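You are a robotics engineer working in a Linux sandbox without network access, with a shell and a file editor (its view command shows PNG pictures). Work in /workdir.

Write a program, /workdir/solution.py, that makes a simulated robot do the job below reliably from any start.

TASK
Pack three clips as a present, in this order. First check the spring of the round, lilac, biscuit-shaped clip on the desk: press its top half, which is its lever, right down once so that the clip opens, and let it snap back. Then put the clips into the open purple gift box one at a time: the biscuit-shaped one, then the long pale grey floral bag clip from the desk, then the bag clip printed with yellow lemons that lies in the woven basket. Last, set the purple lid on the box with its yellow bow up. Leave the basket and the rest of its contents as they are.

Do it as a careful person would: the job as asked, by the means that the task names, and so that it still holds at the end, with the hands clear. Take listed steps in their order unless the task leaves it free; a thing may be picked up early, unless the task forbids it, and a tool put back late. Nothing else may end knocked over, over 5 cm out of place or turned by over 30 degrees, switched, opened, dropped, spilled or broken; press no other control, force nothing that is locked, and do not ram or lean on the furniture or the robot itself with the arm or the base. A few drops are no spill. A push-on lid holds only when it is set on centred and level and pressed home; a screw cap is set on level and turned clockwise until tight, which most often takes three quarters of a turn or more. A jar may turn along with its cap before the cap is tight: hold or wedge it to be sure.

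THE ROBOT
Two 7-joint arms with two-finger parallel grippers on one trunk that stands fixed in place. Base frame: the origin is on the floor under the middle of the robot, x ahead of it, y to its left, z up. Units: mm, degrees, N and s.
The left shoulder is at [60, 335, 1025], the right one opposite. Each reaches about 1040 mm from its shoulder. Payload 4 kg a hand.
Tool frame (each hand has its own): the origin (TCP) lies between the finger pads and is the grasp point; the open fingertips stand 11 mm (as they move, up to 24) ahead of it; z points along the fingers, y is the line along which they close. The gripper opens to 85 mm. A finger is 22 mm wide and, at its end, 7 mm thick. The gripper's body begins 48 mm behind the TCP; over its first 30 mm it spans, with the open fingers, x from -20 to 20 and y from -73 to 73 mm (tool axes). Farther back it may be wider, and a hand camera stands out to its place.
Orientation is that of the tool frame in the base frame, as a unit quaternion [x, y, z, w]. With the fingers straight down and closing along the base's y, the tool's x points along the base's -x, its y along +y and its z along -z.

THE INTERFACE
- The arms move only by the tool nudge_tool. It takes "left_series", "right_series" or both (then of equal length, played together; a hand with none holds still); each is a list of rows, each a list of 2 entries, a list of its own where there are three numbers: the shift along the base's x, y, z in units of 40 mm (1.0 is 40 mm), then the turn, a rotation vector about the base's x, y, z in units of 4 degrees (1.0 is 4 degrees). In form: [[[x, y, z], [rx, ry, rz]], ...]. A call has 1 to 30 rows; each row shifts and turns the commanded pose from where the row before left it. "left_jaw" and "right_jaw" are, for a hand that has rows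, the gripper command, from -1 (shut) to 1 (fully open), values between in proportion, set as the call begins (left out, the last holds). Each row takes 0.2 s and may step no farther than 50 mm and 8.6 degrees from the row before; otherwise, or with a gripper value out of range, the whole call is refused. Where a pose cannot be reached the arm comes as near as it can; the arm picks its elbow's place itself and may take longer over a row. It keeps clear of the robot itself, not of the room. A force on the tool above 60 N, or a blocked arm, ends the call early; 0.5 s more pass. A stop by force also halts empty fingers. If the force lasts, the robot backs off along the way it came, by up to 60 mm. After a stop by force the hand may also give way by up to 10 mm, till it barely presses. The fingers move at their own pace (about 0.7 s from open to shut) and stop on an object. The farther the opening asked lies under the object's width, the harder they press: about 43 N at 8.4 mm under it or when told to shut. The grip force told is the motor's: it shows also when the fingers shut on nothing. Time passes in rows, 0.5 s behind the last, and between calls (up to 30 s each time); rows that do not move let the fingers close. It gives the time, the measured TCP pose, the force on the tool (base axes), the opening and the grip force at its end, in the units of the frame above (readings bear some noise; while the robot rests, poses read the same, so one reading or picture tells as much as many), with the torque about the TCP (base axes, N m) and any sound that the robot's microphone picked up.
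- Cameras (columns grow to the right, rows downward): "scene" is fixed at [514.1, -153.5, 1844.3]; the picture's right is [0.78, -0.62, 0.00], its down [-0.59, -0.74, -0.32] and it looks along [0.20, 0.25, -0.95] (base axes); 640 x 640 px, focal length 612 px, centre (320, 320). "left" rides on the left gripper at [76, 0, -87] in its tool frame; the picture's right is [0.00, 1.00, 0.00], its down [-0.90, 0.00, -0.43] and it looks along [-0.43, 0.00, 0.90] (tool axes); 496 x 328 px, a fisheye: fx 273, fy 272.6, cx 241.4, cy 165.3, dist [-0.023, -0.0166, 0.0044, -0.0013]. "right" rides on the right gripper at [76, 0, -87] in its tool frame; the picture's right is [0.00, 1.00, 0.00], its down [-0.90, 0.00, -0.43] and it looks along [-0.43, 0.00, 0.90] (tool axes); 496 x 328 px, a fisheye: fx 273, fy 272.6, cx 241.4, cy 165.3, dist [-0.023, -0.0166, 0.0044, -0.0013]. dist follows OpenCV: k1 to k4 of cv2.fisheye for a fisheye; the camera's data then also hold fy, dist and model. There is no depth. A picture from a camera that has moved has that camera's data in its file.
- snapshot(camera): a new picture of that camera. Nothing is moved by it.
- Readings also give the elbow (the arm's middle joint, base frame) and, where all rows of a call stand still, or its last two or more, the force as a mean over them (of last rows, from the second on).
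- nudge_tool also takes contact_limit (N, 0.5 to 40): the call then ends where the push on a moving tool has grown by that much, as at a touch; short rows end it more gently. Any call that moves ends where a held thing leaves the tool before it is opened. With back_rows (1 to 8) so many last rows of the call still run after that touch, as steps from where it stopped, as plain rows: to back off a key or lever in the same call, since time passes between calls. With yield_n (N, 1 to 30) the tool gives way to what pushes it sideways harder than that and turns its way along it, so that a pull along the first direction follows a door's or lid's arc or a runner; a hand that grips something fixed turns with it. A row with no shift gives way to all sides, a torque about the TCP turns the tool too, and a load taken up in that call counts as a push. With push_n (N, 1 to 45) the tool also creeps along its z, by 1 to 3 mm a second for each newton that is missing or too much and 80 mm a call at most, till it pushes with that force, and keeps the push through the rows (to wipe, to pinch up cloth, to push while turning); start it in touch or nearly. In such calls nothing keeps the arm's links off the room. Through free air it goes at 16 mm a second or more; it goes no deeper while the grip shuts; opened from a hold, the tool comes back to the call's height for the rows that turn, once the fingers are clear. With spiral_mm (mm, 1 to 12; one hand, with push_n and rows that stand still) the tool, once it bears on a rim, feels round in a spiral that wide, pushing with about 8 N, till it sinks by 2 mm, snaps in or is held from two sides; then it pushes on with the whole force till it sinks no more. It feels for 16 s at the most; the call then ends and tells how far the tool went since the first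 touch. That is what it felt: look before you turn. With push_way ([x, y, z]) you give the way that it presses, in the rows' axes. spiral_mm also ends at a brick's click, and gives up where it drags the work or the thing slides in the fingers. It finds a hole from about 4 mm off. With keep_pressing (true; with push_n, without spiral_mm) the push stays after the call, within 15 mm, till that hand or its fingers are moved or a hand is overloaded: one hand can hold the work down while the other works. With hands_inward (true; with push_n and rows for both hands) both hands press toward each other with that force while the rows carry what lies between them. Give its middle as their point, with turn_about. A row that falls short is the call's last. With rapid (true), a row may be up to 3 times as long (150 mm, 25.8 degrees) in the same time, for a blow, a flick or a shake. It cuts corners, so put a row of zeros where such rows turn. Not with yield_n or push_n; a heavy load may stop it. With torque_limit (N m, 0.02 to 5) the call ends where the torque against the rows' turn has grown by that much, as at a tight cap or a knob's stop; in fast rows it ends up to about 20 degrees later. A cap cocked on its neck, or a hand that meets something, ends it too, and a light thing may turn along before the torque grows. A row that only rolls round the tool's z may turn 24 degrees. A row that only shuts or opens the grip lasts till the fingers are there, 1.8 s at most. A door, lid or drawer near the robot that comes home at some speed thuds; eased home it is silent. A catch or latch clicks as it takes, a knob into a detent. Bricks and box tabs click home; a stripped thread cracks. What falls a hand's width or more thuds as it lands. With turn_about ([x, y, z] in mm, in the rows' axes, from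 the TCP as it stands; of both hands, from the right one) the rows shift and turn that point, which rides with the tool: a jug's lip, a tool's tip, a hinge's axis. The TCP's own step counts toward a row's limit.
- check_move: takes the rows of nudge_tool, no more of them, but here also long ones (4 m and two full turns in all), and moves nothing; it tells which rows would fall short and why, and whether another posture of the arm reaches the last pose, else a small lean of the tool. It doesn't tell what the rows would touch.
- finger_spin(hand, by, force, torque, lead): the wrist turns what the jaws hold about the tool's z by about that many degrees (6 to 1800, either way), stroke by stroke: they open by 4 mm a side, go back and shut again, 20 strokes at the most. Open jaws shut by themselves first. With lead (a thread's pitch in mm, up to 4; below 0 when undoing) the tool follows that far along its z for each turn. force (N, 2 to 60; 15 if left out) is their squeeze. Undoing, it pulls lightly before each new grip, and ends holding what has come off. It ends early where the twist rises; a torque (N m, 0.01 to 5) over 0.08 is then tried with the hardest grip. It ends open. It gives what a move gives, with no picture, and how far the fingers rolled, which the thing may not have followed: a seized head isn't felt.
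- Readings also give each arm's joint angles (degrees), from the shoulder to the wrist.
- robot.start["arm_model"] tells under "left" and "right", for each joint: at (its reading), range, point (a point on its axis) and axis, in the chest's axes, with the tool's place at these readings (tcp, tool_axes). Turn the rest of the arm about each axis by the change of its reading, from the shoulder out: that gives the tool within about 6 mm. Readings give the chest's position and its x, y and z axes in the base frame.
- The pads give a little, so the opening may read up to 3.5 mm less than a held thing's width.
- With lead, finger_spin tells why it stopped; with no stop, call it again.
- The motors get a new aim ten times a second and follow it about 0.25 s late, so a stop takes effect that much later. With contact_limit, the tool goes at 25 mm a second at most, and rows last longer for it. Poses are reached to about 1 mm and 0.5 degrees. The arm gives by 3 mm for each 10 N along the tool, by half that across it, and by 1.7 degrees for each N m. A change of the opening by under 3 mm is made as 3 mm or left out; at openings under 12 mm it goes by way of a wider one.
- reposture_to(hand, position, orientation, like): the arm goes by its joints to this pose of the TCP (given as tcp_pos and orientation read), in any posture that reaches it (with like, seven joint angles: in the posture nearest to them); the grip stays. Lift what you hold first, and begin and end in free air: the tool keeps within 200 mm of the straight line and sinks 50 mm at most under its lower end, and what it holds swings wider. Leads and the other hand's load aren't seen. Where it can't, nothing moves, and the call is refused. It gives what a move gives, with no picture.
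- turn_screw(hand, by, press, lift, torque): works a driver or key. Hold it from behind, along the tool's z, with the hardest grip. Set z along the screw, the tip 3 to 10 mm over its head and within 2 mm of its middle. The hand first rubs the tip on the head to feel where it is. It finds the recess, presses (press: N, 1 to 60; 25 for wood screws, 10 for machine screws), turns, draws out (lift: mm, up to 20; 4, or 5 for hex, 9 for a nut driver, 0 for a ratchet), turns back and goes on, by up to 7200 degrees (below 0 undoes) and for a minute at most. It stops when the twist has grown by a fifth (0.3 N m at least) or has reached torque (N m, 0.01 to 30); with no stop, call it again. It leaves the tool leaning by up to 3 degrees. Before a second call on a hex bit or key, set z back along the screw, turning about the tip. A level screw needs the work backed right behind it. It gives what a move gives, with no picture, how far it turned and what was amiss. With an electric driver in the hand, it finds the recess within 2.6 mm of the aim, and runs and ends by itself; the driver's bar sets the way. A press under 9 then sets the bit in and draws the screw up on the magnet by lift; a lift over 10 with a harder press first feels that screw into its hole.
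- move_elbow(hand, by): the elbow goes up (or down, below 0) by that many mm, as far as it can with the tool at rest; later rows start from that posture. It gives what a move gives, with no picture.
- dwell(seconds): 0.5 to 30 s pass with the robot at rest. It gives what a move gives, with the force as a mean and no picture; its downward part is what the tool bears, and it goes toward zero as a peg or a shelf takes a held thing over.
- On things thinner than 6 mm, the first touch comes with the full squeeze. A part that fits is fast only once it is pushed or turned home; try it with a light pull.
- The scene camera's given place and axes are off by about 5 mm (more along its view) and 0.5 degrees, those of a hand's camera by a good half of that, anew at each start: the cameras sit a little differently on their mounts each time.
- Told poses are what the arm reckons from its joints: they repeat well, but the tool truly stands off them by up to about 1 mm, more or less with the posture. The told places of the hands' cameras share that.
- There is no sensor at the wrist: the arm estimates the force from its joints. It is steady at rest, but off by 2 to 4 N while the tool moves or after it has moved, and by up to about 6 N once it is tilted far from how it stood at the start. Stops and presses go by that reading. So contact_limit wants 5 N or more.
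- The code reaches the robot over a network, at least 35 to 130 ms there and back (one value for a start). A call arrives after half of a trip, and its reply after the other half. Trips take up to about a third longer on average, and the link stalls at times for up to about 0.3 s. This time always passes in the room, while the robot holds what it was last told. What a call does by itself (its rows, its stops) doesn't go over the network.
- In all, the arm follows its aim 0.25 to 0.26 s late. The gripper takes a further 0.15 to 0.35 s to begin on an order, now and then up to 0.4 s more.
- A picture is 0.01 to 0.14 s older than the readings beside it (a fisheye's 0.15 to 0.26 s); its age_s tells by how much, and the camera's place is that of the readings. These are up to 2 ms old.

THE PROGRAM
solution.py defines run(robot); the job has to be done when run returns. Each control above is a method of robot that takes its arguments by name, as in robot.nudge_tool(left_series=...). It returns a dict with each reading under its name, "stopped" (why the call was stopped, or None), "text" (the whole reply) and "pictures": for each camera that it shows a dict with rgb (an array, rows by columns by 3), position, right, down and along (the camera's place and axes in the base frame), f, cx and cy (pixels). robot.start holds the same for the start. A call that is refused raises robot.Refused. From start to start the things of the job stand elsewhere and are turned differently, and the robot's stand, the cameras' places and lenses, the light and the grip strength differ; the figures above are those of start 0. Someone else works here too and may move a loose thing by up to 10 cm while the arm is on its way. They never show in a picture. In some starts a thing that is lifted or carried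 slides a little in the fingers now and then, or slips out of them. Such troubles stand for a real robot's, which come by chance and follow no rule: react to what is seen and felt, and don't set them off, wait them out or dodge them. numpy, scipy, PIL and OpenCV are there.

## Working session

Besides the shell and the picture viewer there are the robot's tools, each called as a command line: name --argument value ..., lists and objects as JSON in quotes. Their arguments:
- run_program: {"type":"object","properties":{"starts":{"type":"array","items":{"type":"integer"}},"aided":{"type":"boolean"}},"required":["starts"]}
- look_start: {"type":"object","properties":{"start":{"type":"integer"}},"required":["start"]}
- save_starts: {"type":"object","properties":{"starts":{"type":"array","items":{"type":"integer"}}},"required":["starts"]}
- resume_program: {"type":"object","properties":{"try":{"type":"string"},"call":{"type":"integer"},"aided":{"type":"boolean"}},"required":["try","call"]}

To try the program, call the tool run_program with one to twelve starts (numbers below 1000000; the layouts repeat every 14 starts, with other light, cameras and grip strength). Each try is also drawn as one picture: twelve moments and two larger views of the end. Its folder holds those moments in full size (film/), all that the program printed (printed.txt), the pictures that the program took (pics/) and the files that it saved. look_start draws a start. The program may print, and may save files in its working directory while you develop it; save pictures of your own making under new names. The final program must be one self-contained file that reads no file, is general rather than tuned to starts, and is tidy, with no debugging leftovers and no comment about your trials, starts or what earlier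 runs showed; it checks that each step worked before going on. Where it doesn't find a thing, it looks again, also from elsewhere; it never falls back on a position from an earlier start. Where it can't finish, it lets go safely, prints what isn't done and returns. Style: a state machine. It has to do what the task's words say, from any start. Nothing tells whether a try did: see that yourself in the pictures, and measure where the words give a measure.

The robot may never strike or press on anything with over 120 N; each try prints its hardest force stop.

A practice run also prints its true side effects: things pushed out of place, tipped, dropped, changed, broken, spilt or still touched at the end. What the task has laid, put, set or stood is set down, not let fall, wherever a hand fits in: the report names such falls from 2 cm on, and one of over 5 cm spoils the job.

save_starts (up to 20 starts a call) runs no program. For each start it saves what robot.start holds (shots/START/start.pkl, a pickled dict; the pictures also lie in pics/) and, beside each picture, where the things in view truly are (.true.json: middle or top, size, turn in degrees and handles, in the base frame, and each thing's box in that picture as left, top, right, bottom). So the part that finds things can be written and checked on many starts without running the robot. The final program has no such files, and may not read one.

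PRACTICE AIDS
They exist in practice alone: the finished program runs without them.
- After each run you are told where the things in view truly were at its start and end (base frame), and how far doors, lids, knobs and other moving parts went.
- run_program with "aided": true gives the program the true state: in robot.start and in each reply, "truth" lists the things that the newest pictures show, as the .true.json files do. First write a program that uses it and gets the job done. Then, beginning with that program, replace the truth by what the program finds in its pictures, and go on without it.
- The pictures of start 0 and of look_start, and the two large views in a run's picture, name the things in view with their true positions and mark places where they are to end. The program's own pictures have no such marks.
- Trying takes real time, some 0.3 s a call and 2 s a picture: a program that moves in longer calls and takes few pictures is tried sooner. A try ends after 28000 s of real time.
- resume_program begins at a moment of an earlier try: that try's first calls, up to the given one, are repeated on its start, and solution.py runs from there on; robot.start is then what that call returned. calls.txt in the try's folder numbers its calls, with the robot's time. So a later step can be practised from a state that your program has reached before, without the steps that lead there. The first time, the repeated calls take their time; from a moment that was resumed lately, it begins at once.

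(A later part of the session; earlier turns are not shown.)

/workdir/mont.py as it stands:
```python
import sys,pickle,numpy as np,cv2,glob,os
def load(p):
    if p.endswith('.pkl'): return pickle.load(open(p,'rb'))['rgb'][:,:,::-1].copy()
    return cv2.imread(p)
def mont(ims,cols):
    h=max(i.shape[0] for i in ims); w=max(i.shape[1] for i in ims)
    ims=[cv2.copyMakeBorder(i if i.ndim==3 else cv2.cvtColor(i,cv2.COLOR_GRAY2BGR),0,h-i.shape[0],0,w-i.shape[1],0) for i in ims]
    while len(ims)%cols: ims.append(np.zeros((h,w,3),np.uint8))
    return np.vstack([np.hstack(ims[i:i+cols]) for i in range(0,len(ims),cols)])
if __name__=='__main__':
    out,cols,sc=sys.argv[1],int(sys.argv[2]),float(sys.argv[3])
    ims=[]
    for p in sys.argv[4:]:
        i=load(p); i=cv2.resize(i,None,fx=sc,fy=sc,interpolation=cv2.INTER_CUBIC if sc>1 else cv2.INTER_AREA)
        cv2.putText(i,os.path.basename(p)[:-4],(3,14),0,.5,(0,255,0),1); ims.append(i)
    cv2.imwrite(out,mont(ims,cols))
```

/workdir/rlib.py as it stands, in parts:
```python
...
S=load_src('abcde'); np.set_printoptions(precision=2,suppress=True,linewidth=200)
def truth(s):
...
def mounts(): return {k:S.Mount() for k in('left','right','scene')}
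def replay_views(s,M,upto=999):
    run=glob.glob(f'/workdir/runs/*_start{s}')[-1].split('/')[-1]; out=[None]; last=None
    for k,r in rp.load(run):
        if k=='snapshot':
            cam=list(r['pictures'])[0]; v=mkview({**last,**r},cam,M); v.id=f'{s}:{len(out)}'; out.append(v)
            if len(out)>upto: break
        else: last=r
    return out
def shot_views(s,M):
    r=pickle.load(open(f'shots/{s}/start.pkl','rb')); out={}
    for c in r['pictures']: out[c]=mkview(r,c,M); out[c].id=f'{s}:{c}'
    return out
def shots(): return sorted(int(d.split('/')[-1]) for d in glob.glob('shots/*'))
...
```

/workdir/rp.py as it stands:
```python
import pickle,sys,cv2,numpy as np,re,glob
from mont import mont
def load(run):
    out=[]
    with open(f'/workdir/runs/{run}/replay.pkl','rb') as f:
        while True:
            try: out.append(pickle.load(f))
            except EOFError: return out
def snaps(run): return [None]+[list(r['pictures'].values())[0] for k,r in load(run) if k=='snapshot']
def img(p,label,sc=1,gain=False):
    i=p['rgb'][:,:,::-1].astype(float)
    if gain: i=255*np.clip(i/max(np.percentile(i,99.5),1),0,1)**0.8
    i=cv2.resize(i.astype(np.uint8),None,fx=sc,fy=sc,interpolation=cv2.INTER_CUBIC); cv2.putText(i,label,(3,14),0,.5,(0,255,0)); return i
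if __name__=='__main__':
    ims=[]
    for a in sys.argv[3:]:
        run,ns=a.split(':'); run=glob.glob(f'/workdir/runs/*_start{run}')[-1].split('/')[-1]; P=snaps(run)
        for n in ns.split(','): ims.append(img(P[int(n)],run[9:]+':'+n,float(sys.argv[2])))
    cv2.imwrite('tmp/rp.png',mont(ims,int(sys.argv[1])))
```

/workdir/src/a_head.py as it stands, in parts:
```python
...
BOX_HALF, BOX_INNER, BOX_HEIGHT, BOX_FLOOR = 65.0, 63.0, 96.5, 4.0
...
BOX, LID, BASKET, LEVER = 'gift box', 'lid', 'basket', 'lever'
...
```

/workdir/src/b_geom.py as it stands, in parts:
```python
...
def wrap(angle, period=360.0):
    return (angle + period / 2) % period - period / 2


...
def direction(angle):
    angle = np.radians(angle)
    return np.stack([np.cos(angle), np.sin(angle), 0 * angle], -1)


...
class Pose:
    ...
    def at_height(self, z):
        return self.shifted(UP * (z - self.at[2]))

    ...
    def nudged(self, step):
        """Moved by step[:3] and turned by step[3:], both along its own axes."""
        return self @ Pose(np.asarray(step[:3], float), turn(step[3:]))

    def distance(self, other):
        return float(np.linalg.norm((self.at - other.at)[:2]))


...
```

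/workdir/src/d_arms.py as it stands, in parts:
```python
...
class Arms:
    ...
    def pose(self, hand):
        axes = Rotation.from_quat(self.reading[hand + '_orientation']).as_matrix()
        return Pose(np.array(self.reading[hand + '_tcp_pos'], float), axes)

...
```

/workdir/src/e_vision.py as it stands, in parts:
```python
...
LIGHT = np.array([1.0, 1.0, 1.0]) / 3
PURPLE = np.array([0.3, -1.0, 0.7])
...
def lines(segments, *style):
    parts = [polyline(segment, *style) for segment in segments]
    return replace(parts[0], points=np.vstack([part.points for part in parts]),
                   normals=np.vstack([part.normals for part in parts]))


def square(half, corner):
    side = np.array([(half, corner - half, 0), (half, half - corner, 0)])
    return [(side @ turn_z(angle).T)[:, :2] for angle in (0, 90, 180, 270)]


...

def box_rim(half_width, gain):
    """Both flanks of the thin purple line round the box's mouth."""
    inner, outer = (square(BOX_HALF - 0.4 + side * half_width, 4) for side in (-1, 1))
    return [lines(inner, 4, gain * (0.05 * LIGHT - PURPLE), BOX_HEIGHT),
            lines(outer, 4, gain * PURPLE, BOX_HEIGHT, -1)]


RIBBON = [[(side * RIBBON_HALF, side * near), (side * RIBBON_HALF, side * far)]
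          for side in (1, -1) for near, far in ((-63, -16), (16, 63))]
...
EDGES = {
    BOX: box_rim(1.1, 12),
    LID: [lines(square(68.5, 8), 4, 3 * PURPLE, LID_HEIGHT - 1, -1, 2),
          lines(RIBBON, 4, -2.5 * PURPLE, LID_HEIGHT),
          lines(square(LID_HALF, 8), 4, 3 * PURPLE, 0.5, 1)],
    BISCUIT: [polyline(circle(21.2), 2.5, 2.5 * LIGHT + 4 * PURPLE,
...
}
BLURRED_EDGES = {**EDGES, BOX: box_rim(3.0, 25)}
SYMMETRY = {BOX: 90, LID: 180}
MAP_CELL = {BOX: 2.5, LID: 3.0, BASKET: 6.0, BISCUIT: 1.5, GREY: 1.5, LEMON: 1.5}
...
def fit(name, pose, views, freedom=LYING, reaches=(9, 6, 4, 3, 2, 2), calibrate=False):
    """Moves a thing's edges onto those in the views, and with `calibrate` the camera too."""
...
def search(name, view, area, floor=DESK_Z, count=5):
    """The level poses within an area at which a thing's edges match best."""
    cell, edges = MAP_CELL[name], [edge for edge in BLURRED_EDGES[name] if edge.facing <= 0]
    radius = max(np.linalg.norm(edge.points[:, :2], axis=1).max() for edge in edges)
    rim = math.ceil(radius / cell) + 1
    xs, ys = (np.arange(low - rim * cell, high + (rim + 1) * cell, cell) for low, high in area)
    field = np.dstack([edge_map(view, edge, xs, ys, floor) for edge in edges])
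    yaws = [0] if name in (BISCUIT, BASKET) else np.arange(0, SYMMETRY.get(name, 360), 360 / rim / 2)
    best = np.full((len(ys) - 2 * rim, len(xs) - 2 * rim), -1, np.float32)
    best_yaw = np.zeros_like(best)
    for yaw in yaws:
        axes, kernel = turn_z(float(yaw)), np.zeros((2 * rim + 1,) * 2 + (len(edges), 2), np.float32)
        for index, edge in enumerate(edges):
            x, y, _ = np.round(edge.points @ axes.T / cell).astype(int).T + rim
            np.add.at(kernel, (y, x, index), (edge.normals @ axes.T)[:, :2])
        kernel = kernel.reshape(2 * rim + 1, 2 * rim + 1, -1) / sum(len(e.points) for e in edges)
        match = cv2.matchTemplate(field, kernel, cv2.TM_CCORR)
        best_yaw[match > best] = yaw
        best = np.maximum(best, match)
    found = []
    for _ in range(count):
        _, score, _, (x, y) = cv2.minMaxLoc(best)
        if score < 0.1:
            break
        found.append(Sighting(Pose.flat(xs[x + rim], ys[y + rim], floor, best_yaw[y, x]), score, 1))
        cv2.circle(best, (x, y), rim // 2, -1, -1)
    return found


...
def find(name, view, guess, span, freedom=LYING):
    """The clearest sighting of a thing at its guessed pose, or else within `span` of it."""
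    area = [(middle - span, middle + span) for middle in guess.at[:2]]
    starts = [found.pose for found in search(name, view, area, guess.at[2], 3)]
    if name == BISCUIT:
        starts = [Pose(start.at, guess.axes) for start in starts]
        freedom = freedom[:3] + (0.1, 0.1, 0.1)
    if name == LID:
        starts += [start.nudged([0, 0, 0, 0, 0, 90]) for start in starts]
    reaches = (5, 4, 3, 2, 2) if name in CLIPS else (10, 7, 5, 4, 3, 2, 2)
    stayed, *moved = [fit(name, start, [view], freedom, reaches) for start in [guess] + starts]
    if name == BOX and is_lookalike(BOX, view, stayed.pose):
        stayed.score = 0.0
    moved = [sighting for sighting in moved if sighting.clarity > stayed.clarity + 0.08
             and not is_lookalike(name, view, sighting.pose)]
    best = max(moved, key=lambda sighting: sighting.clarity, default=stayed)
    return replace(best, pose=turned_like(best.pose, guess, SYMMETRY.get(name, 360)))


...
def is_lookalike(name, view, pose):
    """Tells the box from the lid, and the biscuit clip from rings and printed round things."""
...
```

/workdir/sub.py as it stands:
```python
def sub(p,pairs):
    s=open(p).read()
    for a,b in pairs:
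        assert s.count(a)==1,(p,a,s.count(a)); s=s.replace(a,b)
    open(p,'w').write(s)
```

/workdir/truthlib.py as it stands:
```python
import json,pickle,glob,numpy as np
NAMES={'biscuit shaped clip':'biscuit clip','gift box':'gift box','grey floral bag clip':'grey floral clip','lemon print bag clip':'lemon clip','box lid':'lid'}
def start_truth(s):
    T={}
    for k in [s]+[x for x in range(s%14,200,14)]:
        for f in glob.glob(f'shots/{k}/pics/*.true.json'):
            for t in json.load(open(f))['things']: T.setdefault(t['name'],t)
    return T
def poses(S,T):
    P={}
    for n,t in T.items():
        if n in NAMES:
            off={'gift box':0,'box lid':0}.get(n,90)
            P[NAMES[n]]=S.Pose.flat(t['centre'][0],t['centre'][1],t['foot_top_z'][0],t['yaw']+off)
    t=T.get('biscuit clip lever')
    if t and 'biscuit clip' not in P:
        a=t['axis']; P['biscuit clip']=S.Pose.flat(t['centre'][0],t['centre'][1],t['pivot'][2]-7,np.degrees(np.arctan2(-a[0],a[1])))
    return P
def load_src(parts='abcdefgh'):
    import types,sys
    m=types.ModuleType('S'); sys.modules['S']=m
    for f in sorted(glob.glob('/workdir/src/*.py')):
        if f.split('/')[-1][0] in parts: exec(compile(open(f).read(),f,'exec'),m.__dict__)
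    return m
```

```bash
cd /workdir && ls && cat rlib.py llib.py t_b3.py dev_spy.py margins.py mk.sh && ls runs | tail -30
```

```text
aid_job.py
aid_table.py
cam.py
data.py
dev_spy.py
devlib.py
e1.py
e2.py
e3.py
e4.py
lastbox.py
llib.py
margins.py
mk.sh
mont.py
pics
rlib.py
rp.py
runs
shots
show_truth.py
solution.py
src
start0
sub.py
t_all.py
t_area.py
t_b2.py
t_b3.py
t_b4.py
t_b5.py
t_b6.py
t_basket.py
t_bk.py
t_bk2.py
t_bk3.py
t_box.py
t_bundle.py
t_c2.py
t_c3.py
t_cap.py
t_cap2.py
t_col.py
t_find.py
t_fp.py
t_g.py
t_hand.py
t_held.py
t_in.py
t_mean.py
t_misc.py
t_mount.py
t_moved.py
t_nb.py
t_plan.py
t_prof.py
t_rim.py
t_scene.py
t_tail.py
tmp
truthlib.py
vlib.py
import pickle,glob,json,numpy as np,cv2
from truthlib import load_src,NAMES
from mont import mont
import rp
S=load_src('abcde'); np.set_printoptions(precision=2,suppress=True,linewidth=200)
def truth(s):
    T={}
    for f in glob.glob(f'shots/{s}/pics/*.true.json'):
        for t in json.load(open(f))['things']: T.setdefault(t['name'],t)
    P={}
    for n,t in T.items():
        if n in NAMES: P[NAMES[n]]=S.Pose.flat(t['centre'][0],t['centre'][1],t['foot_top_z'][0],t['yaw']+{'gift box':0,'box lid':0}.get(n,90))
    t=T.get('biscuit clip lever')
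    if t:
        a=t['axis']; P[S.BISCUIT]=S.Pose.flat(t['pivot'][0],t['pivot'][1],t['pivot'][2]-7,np.degrees(np.arctan2(-a[0],a[1])))
    return P
def mkview(rep,cam,M):
    p=rep['pictures'][cam]; v=S.View(p,M[cam]); v.p=p; v.cam=cam
    if cam!='scene':
        v.tool=S.Pose(np.array(rep[cam+'_tcp_pos'],float),S.Rotation.from_quat(rep[cam+'_orientation']).as_matrix())
        v.hide_fingers(v.tool,rep[cam+'_finger_gap'])
    return v
def mounts(): return {k:S.Mount() for k in('left','right','scene')}
def replay_views(s,M,upto=999):
    run=glob.glob(f'/workdir/runs/*_start{s}')[-1].split('/')[-1]; out=[None]; last=None
    for k,r in rp.load(run):
        if k=='snapshot':
            cam=list(r['pictures'])[0]; v=mkview({**last,**r},cam,M); v.id=f'{s}:{len(out)}'; out.append(v)
            if len(out)>upto: break
        else: last=r
    return out
def shot_views(s,M):
    r=pickle.load(open(f'shots/{s}/start.pkl','rb')); out={}
    for c in r['pictures']: out[c]=mkview(r,c,M); out[c].id=f'{s}:{c}'
    return out
def shots(): return sorted(int(d.split('/')[-1]) for d in glob.glob('shots/*'))
def err(name,a,b): return np.r_[(a.at-b.at)[:2],S.wrap(a.yaw-b.yaw,S.SYMMETRY.get(name,360))]
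def draw(v,items,sc=2,crop=None):
    i=v.p['rgb'][:,:,::-1].astype(float); x0=y0=0
    if crop is not None:
        c,h=crop; x0,y0=np.round(v.project(c)).astype(int)-h
        i=cv2.warpAffine(i,np.array([[1,0,-x0],[0,1,-y0]],float),(2*h,2*h))
    i=np.clip(i*min(5,255/max(np.percentile(i,99),1)),0,255).astype(np.uint8)
    i=cv2.resize(i,None,fx=sc,fy=sc,interpolation=cv2.INTER_CUBIC)
    for name,pose,col in items:
        for e in S.EDGES[name]:
            for u in (v.project(pose.apply(e.points))-[x0,y0]+.5)*sc-.5: cv2.circle(i,tuple(np.round(u*8).astype(int).tolist()),8,col,-1,cv2.LINE_AA,3)
    cv2.putText(i,v.id,(2,12),0,.4,(0,255,0)); return i
from rlib import *
import rlib,re
def labelled(pat,names=None,states=None):
    """yields (view,name,state,pose,logged score,seen,d) from logs, with calibrated mounts"""
    for run in sorted(sum((glob.glob(f'runs/{p}_*') for p in pat.split(',')),[])):
        try: L=open(run+'/log.txt').read().split('\n')
        except OSError: continue
        if not any(l.startswith('Done') for l in L): continue
        M=mounts(); V=[None]; last=None; s=run.split('start')[1]
        for k,r in rp.load(run.split('/')[-1]):
            if k=='snapshot': V.append(({**last,**r},list(r['pictures'])[0]))
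            else: last=r
        def view(n):
            v=mkview(*V[n],M); v.id=f'{s}:{n}'; return v
        st='';n=0;recent=[]
        for i,l in enumerate(L):
            m=re.match(r'([A-Z_]+) \[',l)
            if m: st=m[1]
            m=re.match(r'\s+snap (\d+) (\w+)',l)
            if m: n=int(m[1]); recent.append((n,m[2]))
            m=re.match(r'\s+(find|fit \w+) ([a-z ]+) \((\S+) (\S+) (\S+) y(\S+) t(\S+)\) d([\d.]+) ([\d.]+)/([\d.]+)',l)
            if not m: continue
            pose=S.Pose.flat(*map(float,m.group(3,4,5,6)))
            if m[1]=='fit calibrate':
                if L[i-1].startswith('      fit calibrate'): continue
                ns=[a for a,c in recent[-3:] if c==recent[-1][1]]
                S.fit(S.BOX,pose,[view(a) for a in ns],reaches=(12,9,6,4,3,2,2,2),calibrate=True); continue
            if m[1]!='find' or (names and m[2] not in names) or (states and st not in states): continue
            if m[2]=='lid' and L[i+1].startswith('      find lid'): continue
            yield view(n),m[2],st,pose,float(m[9]),float(m[10]),float(m[8])
from rlib import *
import sys,time
B=S.BOX
V=[]
if 'scene' in sys.argv:
    for s in range(100,116): V.append((s,replay_views(s,mounts(),1)[1]))
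    for s in shots():
        if not 100<=s<116: V.append((s,shot_views(s,mounts())['scene']))
else:
    for s in range(100,116):
        if s in(102,109,106): continue
        V+=[(s,v) for v in replay_views(s,mounts(),8)[1:] if v.cam!='scene']
V=[(v,truth(s)) for s,v in V if B in truth(s) and S.LID in truth(s)]
V=[(v,T) for v,T in V if S.fit(B,T[B],[v],reaches=(2,)).seen>.7]
for cell,hw,g,l in [(2.5,3,25,1.25),(2.5,3,25,0),(3.5,4.5,40,0),(3.5,4.5,40,1),(4,5,60,0),(4,5,60,1),(5,6,80,0),(5,6,80,1)]:
    S.MAP_CELL[B]=cell
    S.BLURRED_EDGES[B]=[S.lines(S.square(64.6-hw,4),4,l*S.LIGHT-g*S.PURPLE,96.5),S.lines(S.square(64.6+hw,4),4,g*S.PURPLE,96.5)]
    R=[]; t0=time.time()
    for v,T in V:
        t=T[B]; C=S.search(B,v,S.WORK_AREA if v.cam=='scene' else [(m-130,m+130) for m in t.at[:2]+[1.3,.7]])
        a=max([c.score for c in C if c.pose.distance(t)<(30 if v.cam=='scene' else 11)] or [0]); b=max([c.score for c in C if c.pose.distance(t)>=(30 if v.cam=='scene' else 11) and c.pose.distance(T[S.LID])>60] or [0.1])
        R.append((a/b,a,v.id))
    R.sort(); print(cell,hw,g,l,'%.2fs'%((time.time()-t0)/len(V)),'med %.2f'%np.median([r[0] for r in R]),' '.join('%s %.2f(%.2f)'%(r[2],r[0],r[1]) for r in R[:6]),flush=True)


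import pickle as _pk, traceback as _tb
class Spy:
    def __init__(s,robot):
        s.r=robot; s.start=robot.start; s.Refused=robot.Refused; s.log=[robot.start]; s.n=0; s.f=open('replay.pkl','wb'); s.keep('start',robot.start)
    def keep(s,k,rep):
        _pk.dump((k,{a:b for a,b in rep.items()}),s.f); s.f.flush(); return rep
    def nudge_tool(s,**kw):
        rep=s.keep('nudge_tool',s.r.nudge_tool(**kw))
        for h in HANDS:
            if h+'_series' in kw:
                extra=[x for x in rep['text'].split('\n') if not x.startswith(('left_','right_','chest','clock')) and 'joints allow' not in x]
                hd,l=split_lean(Rotation.from_quat(rep[h+'_orientation']).as_matrix())
                print(f"    {rep['clock']} {h[0]} n{len(kw[h+'_series'])} {rep[h+'_tcp_pos']} h{hd:.0f} l{np.linalg.norm(l):.0f} F{rep[h+'_contact_force']} g{rep[h+'_finger_gap']}/{rep[h+'_grasp_force']} q{np.round(rep[h+'_joint angles']).astype(int).tolist()[3:]}",'CL' if 'contact_limit' in kw else '',extra or '')
        return rep
    def reposture_to(s,**kw):
        print('    REPOSTURE'); return s.keep('reposture_to',s.r.reposture_to(**kw))
    def snapshot(s,camera):
        s.n+=1; print('    snap',s.n,camera); return s.keep('snapshot',s.r.snapshot(camera=camera))
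def _p(p): return '(%.1f %.1f %.1f y%.1f t%.1f)'%(*p.at,p.yaw,p.tilt)
def _wrap():
    g=globals()
    f0=g['find']
    def find(name,view,guess,span,*a):
        s=f0(name,view,guess,span,*a); print('      find',name,_p(s.pose),'d%.1f %.2f/%.2f'%(s.pose.distance(guess),s.score,s.seen)); return s
    g['find']=find
    f1=g['lever_of']
    def lever_of(v,b):
        d,t=f1(v,b); print('      lever',len(v),'tail %.0f tilt %.1f %.2f/%.2f'%(t,d.pose.tilt,d.score,d.seen)); return d,t
    g['lever_of']=lever_of
    f2=g['fit']
    def fit(name,pose,views,*a,**k):
        s=f2(name,pose,views,*a,**k)
        import sys
        who=sys._getframe(1).f_code.co_name
        if who in('cap','calibrate','box_has_stayed','recognise') or name==BASKET and who=='find': print('      fit',who,name,_p(s.pose),'d%.1f %.2f/%.2f'%(s.pose.distance(pose),s.score,s.seen))
        return s
    g['fit']=fit
    f3=g['plan_transfer']
    def plan_transfer(name,pose,*a):
        r=f3(name,pose,*a)
        if r:
            hd,l=split_lean(r.tool.axes); print('      grasp',r.hand,r.tool.at.round(1),'rel',round(wrap(hd-pose.yaw)),'lean',(turn_z(-hd)@l).round(),'gap',r.gap,'cost',round(r.cost,1))
        return r
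    g['plan_transfer']=plan_transfer
    for st in State:
        n=st.name.lower()
        if hasattr(Job,n):
            def mk(m,n):
                def w(self):
                    print(n.upper(),self.todo[:1]); r=m(self)
                    if n=='survey': print({k:_p(v) for k,v in self.known.items()})
                    return r
                return w
            setattr(Job,n,mk(getattr(Job,n),n))
_wrap()
def run(robot):
    import io,sys,contextlib
    buf=io.StringIO()
    try:
        with contextlib.redirect_stdout(buf): Job(Spy(robot)).run()
    except Exception: buf.write('CRASH '+_tb.format_exc())
    open('log.txt','w').write(buf.getvalue())
    print('\n'.join(l[:150] for l in buf.getvalue().split('\n') if l.startswith(('Setback','Not done','CRASH'))), 'steps done:',buf.getvalue().count('Done:'))
import glob,re,sys,collections
R=collections.defaultdict(list)
for run in sorted(sum((glob.glob(f'runs/{p}_*') for p in sys.argv[1:]),[])):
    st='';n=0;L=open(run+'/log.txt').read().split('\n')
    for i,l in enumerate(L):
        m=re.match(r'([A-Z_]+) \[',l)
        if m: st=m[1]
        m=re.match(r'\s+snap (\d+)',l)
        if m: n=m[1]
        m=re.match(r'\s+(find|fit \w+) ([a-z ]+) \((.*)\) d([\d.]+) ([\d.]+)/([\d.]+)',l)
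        if m:
            c=float(m[5])*min(1,float(m[6])/.6)
            if m[2]=='lid' and st=='FIND' and L[i+1].startswith('      find lid'): continue
            R[st,m[1],m[2]].append((round(c,2),run.split('start')[1]+':'+n,round(float(m[4]))))
for k in sorted(R):
    v=sorted(x for x in R[k] if x[0]>.36 or x[2]<5)
    if v: print(*k,len(v),'med',v[len(v)//2][0],' '.join('%.2f(%s d%d)'%x for x in v[:6]))
#!/bin/bash
# mk.sh [pure]
if [ "$1" = pure ]; then cat src/*.py > solution.py; else cat src/*.py dev_spy.py > solution.py; fi
python -c "import ast;ast.parse(open('solution.py').read())"; wc -l solution.py
008_start7
008_start9
009_start100
009_start101
009_start102
009_start103
010_start104
010_start105
010_start106
010_start107
010_start108
010_start109
010_start110
010_start111
010_start112
010_start113
010_start114
010_start115
013_start104
013_start106
013_start107
013_start110
013_start116
013_start117
013_start118
013_start119
013_start120
013_start121
013_start122
013_start123
```

```bash
cd /workdir && cat > t_b7.py <<'EOF'
from rlib import *
import sys,time
B=S.BOX
def load(kind):
    V=[]
    if kind=='scene':
        for s in range(100,116): V.append((s,replay_views(s,mounts(),1)[1]))
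        for s in shots():
            if not 100<=s<116: V.append((s,shot_views(s,mounts())['scene']))
    else:
        for s in range(100,116):
            if s in(102,109,106): continue
            V+=[(s,v) for v in replay_views(s,mounts(),8)[1:] if v.cam!='scene']
    V=[(v,truth(s)) for s,v in V if B in truth(s) and S.LID in truth(s)]
    return [(v,T) for v,T in V if S.fit(B,T[B],[v],reaches=(2,)).seen>.7]
def ev(V,label):
    R=[]; t0=time.time()
    for v,T in V:
        t=T[B]; C=S.search(B,v,S.WORK_AREA if v.cam=='scene' else [(m-130,m+130) for m in t.at[:2]+[1.3,.7]])
        tol=30 if v.cam=='scene' else 11
        a=max([c.score for c in C if c.pose.distance(t)<tol and abs(S.wrap(c.pose.yaw-t.yaw,90))<8] or [0]); b=max([c.score for c in C if c.pose.distance(t)>=tol and c.pose.distance(T[S.LID])>60] or [0.1])
        R.append((a/b,a,v.id))
    R.sort(); print(label,'%.2fs'%((time.time()-t0)/len(V)),'med %.2f'%np.median([r[0] for r in R]),' '.join('%s %.2f(%.2f)'%(r[2],r[0],r[1]) for r in R[:6]),flush=True)
if __name__=='__main__':
    V=load(sys.argv[1])
    for cell,hw,g,l,o in [(2.5,3,25,1.25,1),(2.5,3,25,0,1),(2.5,3,25,0,0),(2.5,2,25,0,0),(2.5,3,12,0,0),(2.5,3,12,0,1),(2,2.3,12,0,1),(2,2.3,25,0,1),(2,2.3,6,0,1)]:
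        S.MAP_CELL[B]=cell
        S.BLURRED_EDGES[B]=[S.lines(S.square(64.6-hw,4),4,l*S.LIGHT-g*S.PURPLE,96.5),S.lines(S.square(64.6+hw,4),4,g*S.PURPLE,96.5)][:1+o]
        ev(V,(cell,hw,g,l,o))
EOF
(python t_b7.py hand > tmp/h.txt 2>&1 &) ; timeout 560 python t_b7.py scene; cat tmp/h.txt
```

```text
(2.5, 3, 25, 1.25, 1) 0.45s med 1.76 9:scene 0.95(0.28) 8:scene 0.95(0.25) 22:scene 1.02(0.29) 1:scene 1.09(0.29) 107:1 1.21(0.32) 19:scene 1.24(0.41)
(2.5, 3, 25, 0, 1) 0.47s med 1.79 8:scene 0.96(0.25) 9:scene 0.98(0.28) 1:scene 1.06(0.30) 22:scene 1.10(0.30) 107:1 1.14(0.31) 19:scene 1.22(0.41)
(2.5, 3, 25, 0, 0) 0.19s med 1.74 1000:scene 1.38(0.65) 1016:scene 1.45(0.76) 22:scene 1.47(0.72) 18:scene 1.53(0.80) 8:scene 1.53(0.72) 107:1 1.55(0.78)
(2.5, 2, 25, 0, 0) 0.15s med 1.70 1000:scene 1.23(0.57) 22:scene 1.43(0.71) 1016:scene 1.45(0.75) 1017:scene 1.47(0.70) 108:1 1.51(0.64) 18:scene 1.52(0.77)
(2.5, 3, 12, 0, 0) 0.15s med 1.72 1000:scene 1.28(0.52) 1016:scene 1.42(0.63) 22:scene 1.45(0.60) 1017:scene 1.45(0.58) 8:scene 1.48(0.59) 1003:scene 1.50(0.57)
(2.5, 3, 12, 0, 1) 0.39s med 1.71 8:scene 0.00(0.00) 1:scene 0.92(0.22) 107:1 0.95(0.23) 9:scene 1.06(0.26) 19:scene 1.12(0.32) 22:scene 1.21(0.28)
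(2, 2.3, 12, 0, 1) 0.73s med 1.60 8:scene 0.00(0.00) 1:scene 0.92(0.21) 107:1 0.92(0.21) 9:scene 1.00(0.23) 22:scene 1.05(0.22) 19:scene 1.16(0.28)
(2, 2.3, 25, 0, 1) 0.72s med 1.71 8:scene 0.00(0.00) 22:scene 0.96(0.24) 9:scene 0.99(0.26) 107:1 1.15(0.30) 1:scene 1.18(0.30) 19:scene 1.23(0.35)
(2, 2.3, 6, 0, 1) 0.78s med 1.49 8:scene 0.86(0.14) 107:1 0.91(0.16) 1:scene 1.00(0.19) 9:scene 1.05(0.20) 1002:scene 1.12(0.21) 19:scene 1.14(0.22)
(2.5, 3, 25, 1.25, 1) 0.12s med 2.34 101:7 0.00(0.00) 107:2 0.00(0.00) 107:4 0.00(0.00) 107:7 0.00(0.00) 107:8 0.00(0.00) 101:8 0.77(0.18)
(2.5, 3, 25, 0, 1) 0.12s med 2.38 107:8 0.92(0.17) 107:4 0.96(0.20) 104:7 1.02(0.21) 101:8 1.03(0.25) 101:7 1.07(0.20) 107:2 1.18(0.22)
(2.5, 3, 25, 0, 0) 0.05s med 2.56 104:7 0.92(0.19) 104:8 1.06(0.26) 101:7 1.94(0.58) 104:6 1.99(0.43) 108:7 2.03(0.57) 100:7 2.06(0.70)
(2.5, 2, 25, 0, 0) 0.05s med 2.55 104:6 0.00(0.00) 104:8 0.00(0.00) 110:4 1.43(0.32) 104:7 1.56(0.31) 110:2 1.75(0.40) 100:7 1.87(0.66)
(2.5, 3, 12, 0, 0) 0.05s med 2.59 104:7 0.89(0.15) 104:8 1.03(0.20) 104:6 1.94(0.35) 101:7 1.99(0.44) 115:7 2.12(0.58) 108:7 2.15(0.45)
(2.5, 3, 12, 0, 1) 0.12s med 2.33 107:8 0.92(0.14) 107:4 0.93(0.16) 101:8 0.96(0.19) 101:7 1.00(0.15) 104:7 1.04(0.18) 107:7 1.09(0.16)
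(2, 2.3, 12, 0, 1) 0.20s med 2.26 101:8 0.90(0.17) 107:4 0.93(0.16) 107:8 0.95(0.14) 101:7 1.01(0.16) 107:2 1.03(0.16) 107:7 1.05(0.15)
(2, 2.3, 25, 0, 1) 0.17s med 2.25 107:4 0.88(0.19) 101:8 0.91(0.21) 107:8 0.92(0.16) 101:7 1.02(0.20) 107:2 1.04(0.19) 107:7 1.11(0.20)
(2, 2.3, 6, 0, 1) 0.14s med 2.24 101:8 0.90(0.13) 107:4 0.98(0.13) 101:7 1.00(0.12) 107:7 1.01(0.11) 107:8 1.02(0.12) 107:2 1.03(0.12)
```

```bash
cd /workdir && python rp.py 3 1 104:6,7,8 107:2,4,8 && echo ok
```

```text
ok
```

View /workdir/tmp/rp.png

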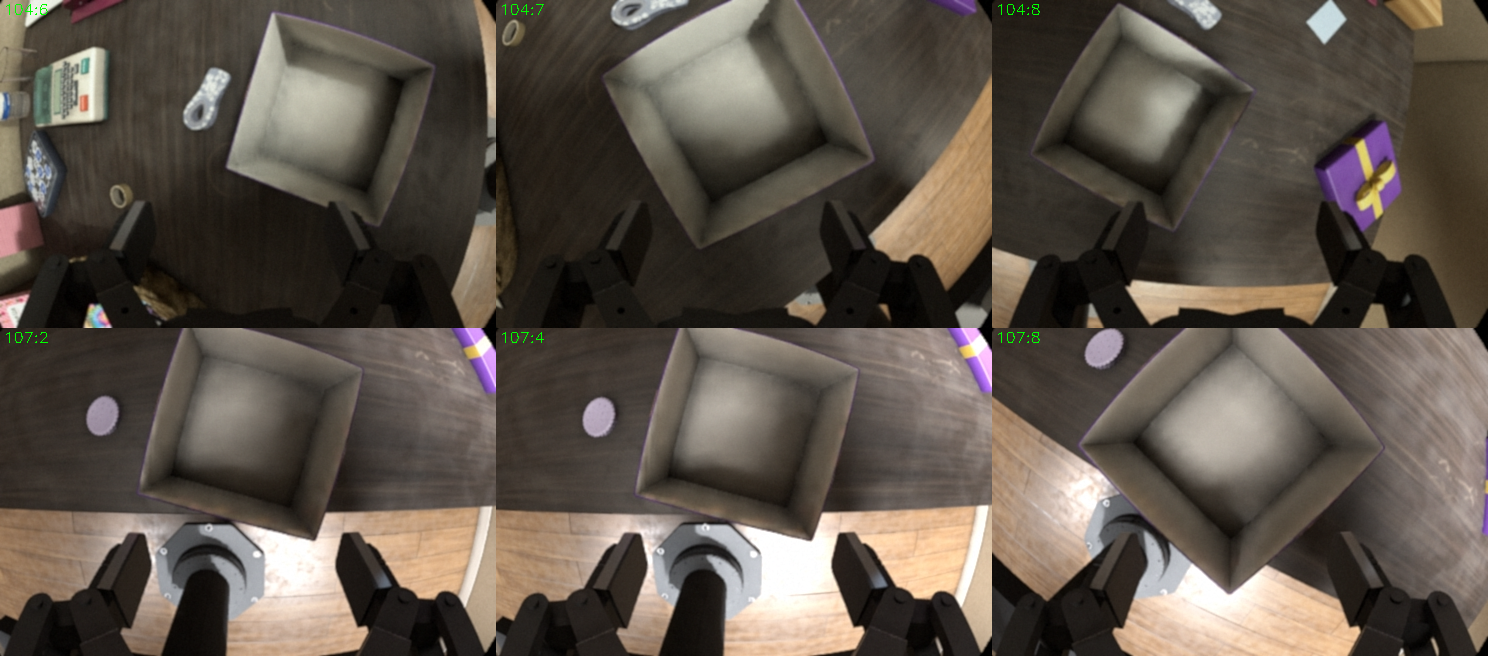

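```bash
cd /workdir && cat > t_b8.py <<'EOF'
from t_b7 import *
V=load('hand'); print(len(V))
rng=np.random.default_rng(0)
def find(name,view,guess,span,heights,reaches):
    area=[(m-span,m+span) for m in guess.at[:2]]
    F=sorted((f for dz in heights for f in S.search(name,view,area,guess.at[2]+dz,3)),key=lambda f:-f.score)
    starts=[f.pose.at_height(guess.at[2]) for f in F[:4]]
    stayed,*moved=[S.fit(name,s,[view],S.LYING,reaches) for s in [guess]+starts]
    if S.is_lookalike(B,view,stayed.pose): stayed.score=0
    moved=[s for s in moved if s.clarity>stayed.clarity+.08 and not S.is_lookalike(name,view,s.pose)]
    return max(moved,key=lambda s:s.clarity,default=stayed)
S.BLURRED_EDGES[B]=[S.lines(S.square(64.6-3,4),4,-25*S.PURPLE,96.5)]
for heights,reaches in [((0,),(10,7,5,4,3,2,2)),((0,),(16,11,7,5,4,3,2,2)),((-5,5),(10,7,5,4,3,2,2)),((-5,5),(16,11,7,5,4,3,2,2))][int(sys.argv[1])::2]:
    R=[];t0=time.time()
    for v,T in V:
        for d in (0,60):
            g=T[B].nudged([*(d*S.direction(rng.uniform(0,360))),0,0,d/3])
            s=find(B,v,g,130,heights,reaches)
            R.append((round(s.clarity,2) if s.pose.distance(T[B])<12 else -1,v.id,d))
    R.sort(); print(heights,reaches,'%.2f'%((time.time()-t0)/len(R)),R[:10],flush=True)
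EOF
(python t_b8.py 0 > tmp/h.txt 2>&1 &) ; timeout 560 python t_b8.py 1; sleep 3; cat tmp/h.txt
```

```text
79
(0,) (16, 11, 7, 5, 4, 3, 2, 2) 0.11 [(0.67, '107:7', 0), (0.67, '107:7', 60), (0.69, '113:7', 0), (0.69, '113:7', 60), (0.7, '107:2', 0), (0.7, '107:2', 60), (0.71, '107:4', 0), (0.71, '107:4', 60), (0.71, '113:6', 0), (0.71, '113:6', 60)]
(-5, 5) (16, 11, 7, 5, 4, 3, 2, 2) 0.18 [(0.67, '107:7', 0), (0.67, '107:7', 60), (0.69, '113:7', 0), (0.69, '113:7', 60), (0.7, '107:2', 0), (0.7, '107:2', 60), (0.71, '107:4', 0), (0.71, '107:4', 60), (0.71, '113:6', 0), (0.71, '113:6', 60)]
79
(0,) (10, 7, 5, 4, 3, 2, 2) 0.10 [(0.49, '104:7', 60), (0.67, '107:7', 0), (0.67, '107:7', 60), (0.69, '113:7', 0), (0.69, '113:7', 60), (0.7, '107:2', 0), (0.7, '107:2', 60), (0.71, '107:4', 0), (0.71, '107:4', 60), (0.71, '113:6', 0)]
(-5, 5) (10, 7, 5, 4, 3, 2, 2) 0.16 [(0.67, '107:7', 0), (0.67, '107:7', 60), (0.69, '113:7', 0), (0.69, '113:7', 60), (0.7, '107:2', 0), (0.7, '107:2', 60), (0.71, '107:4', 0), (0.71, '107:4', 60), (0.71, '113:6', 0), (0.71, '113:6', 60)]
```

```bash
cd /workdir && cat sub.py && python - <<'EOF'
from sub import sub
sub('src/e_vision.py',[
('''def box_rim(half_width, gain):
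    """Both flanks of the thin purple line round the box's mouth."""
    inner, outer = (square(BOX_HALF - 0.4 + side * half_width, 4) for side in (-1, 1))
    return [lines(inner, 4, gain * (0.05 * LIGHT - PURPLE), BOX_HEIGHT),
            lines(outer, 4, gain * PURPLE, BOX_HEIGHT, -1)]


''',''),
("    BOX: box_rim(1.1, 12),\n","""    BOX: [lines(square(BOX_HALF - 1.5, 4), 4, 0.6 * LIGHT - 12 * PURPLE, BOX_HEIGHT),
          lines(square(BOX_HALF + 0.7, 4), 4, 12 * PURPLE, BOX_HEIGHT, -1)],
"""),
("BLURRED_EDGES = {**EDGES, BOX: box_rim(3.0, 25)}","# On a coarse map, the thin purple line round the box's mouth shows by its inner flank alone.\nCOARSE_EDGES = {**EDGES, BOX: [lines(square(BOX_HALF - 3.4, 4), 4, -25 * PURPLE, BOX_HEIGHT)]}"),
("for edge in BLURRED_EDGES[name]","for edge in COARSE_EDGES[name]"),
("else (10, 7, 5, 4, 3, 2, 2)","else (16, 11, 7, 5, 4, 3, 2, 2)"),
])
EOF
sed -i 's/BLURRED_EDGES/COARSE_EDGES/g' t_*.py
python rp.py 3 1 107:39,42 121:44 118:20 && grep -n "find lid" runs/013_start107/log.txt | head -20; grep -n "find lid" runs/013_start121/log.txt | head -20
```

```text
def sub(p,pairs):
    s=open(p).read()
    for a,b in pairs:
        assert s.count(a)==1,(p,a,s.count(a)); s=s.replace(a,b)
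    open(p,'w').write(s)
181:      find lid (731.7 -502.5 760.3 y37.8 t0.0) d14.0 0.69/0.99
189:      find lid (731.5 -503.3 760.0 y38.6 t0.0) d0.8 0.27/0.91
195:      find lid (731.6 -502.2 760.0 y37.2 t0.0) d0.4 0.56/1.00
203:      find lid (731.5 -503.9 760.1 y38.1 t0.0) d1.7 0.33/0.92
206:      find lid (731.0 -502.3 759.8 y37.9 t0.0) d0.7 0.46/0.82
233:      find lid (554.9 -48.0 773.4 y-100.1 t15.4) d81.1 0.28/1.00
234:      find lid (548.7 -127.9 831.6 y-16.0 t0.9) d0.9 0.68/1.00
235:      find lid (548.7 -128.0 831.8 y-16.0 t0.8) d0.9 0.68/1.00
236:      find lid (548.7 -128.0 832.0 y-16.0 t0.8) d0.8 0.68/1.00
208:      find lid (730.1 -502.6 760.2 y-142.1 t0.0) d3.0 0.68/1.00
216:      find lid (730.0 -504.7 760.2 y-141.7 t0.0) d2.1 0.63/0.91
219:      find lid (714.9 -416.2 760.0 y-142.7 t0.0) d89.8 0.73/0.65
228:      find lid (716.0 -416.9 760.3 y-142.7 t0.0) d1.4 0.42/1.00
233:      find lid (564.8 -118.8 760.0 y75.8 t7.1) d27.1 0.41/1.00
234:      find lid (546.5 -128.3 811.5 y164.7 t1.1) d9.7 0.43/1.00
235:      find lid (546.4 -128.3 811.7 y164.7 t1.2) d9.7 0.43/1.00
236:      find lid (536.8 -115.4 853.6 y161.6 t12.8) d8.1 0.27/1.00
239:      find lid (716.5 -416.2 760.1 y-142.7 t0.0) d18.2 0.68/0.99
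247:      find lid (715.8 -417.3 760.1 y-142.5 t0.0) d1.3 0.70/0.91
250:      find lid (715.5 -417.3 760.2 y-142.7 t0.1) d0.3 0.70/0.80
261:      find lid (702.5 -431.8 760.2 y-149.4 t0.0) d18.4 0.37/1.00
266:      find lid (702.4 -430.8 760.2 y-149.6 t0.0) d4.6 0.63/1.00
274:      find lid (701.3 -432.2 760.3 y-149.4 t0.0) d1.7 0.65/0.91
277:      find lid (701.7 -432.3 760.3 y-149.6 t0.1) d0.4 0.70/0.79
306:      find lid (526.5 -123.0 825.7 y-15.3 t0.4) d20.0 0.18/1.00
307:      find lid (545.7 -126.7 831.8 y-15.0 t0.8) d0.6 0.71/1.00
308:      find lid (545.7 -126.7 832.0 y-15.0 t0.8) d0.6 0.71/1.00
309:      find lid (545.7 -126.7 832.1 y-15.0 t0.8) d0.6 0.71/1.00
```

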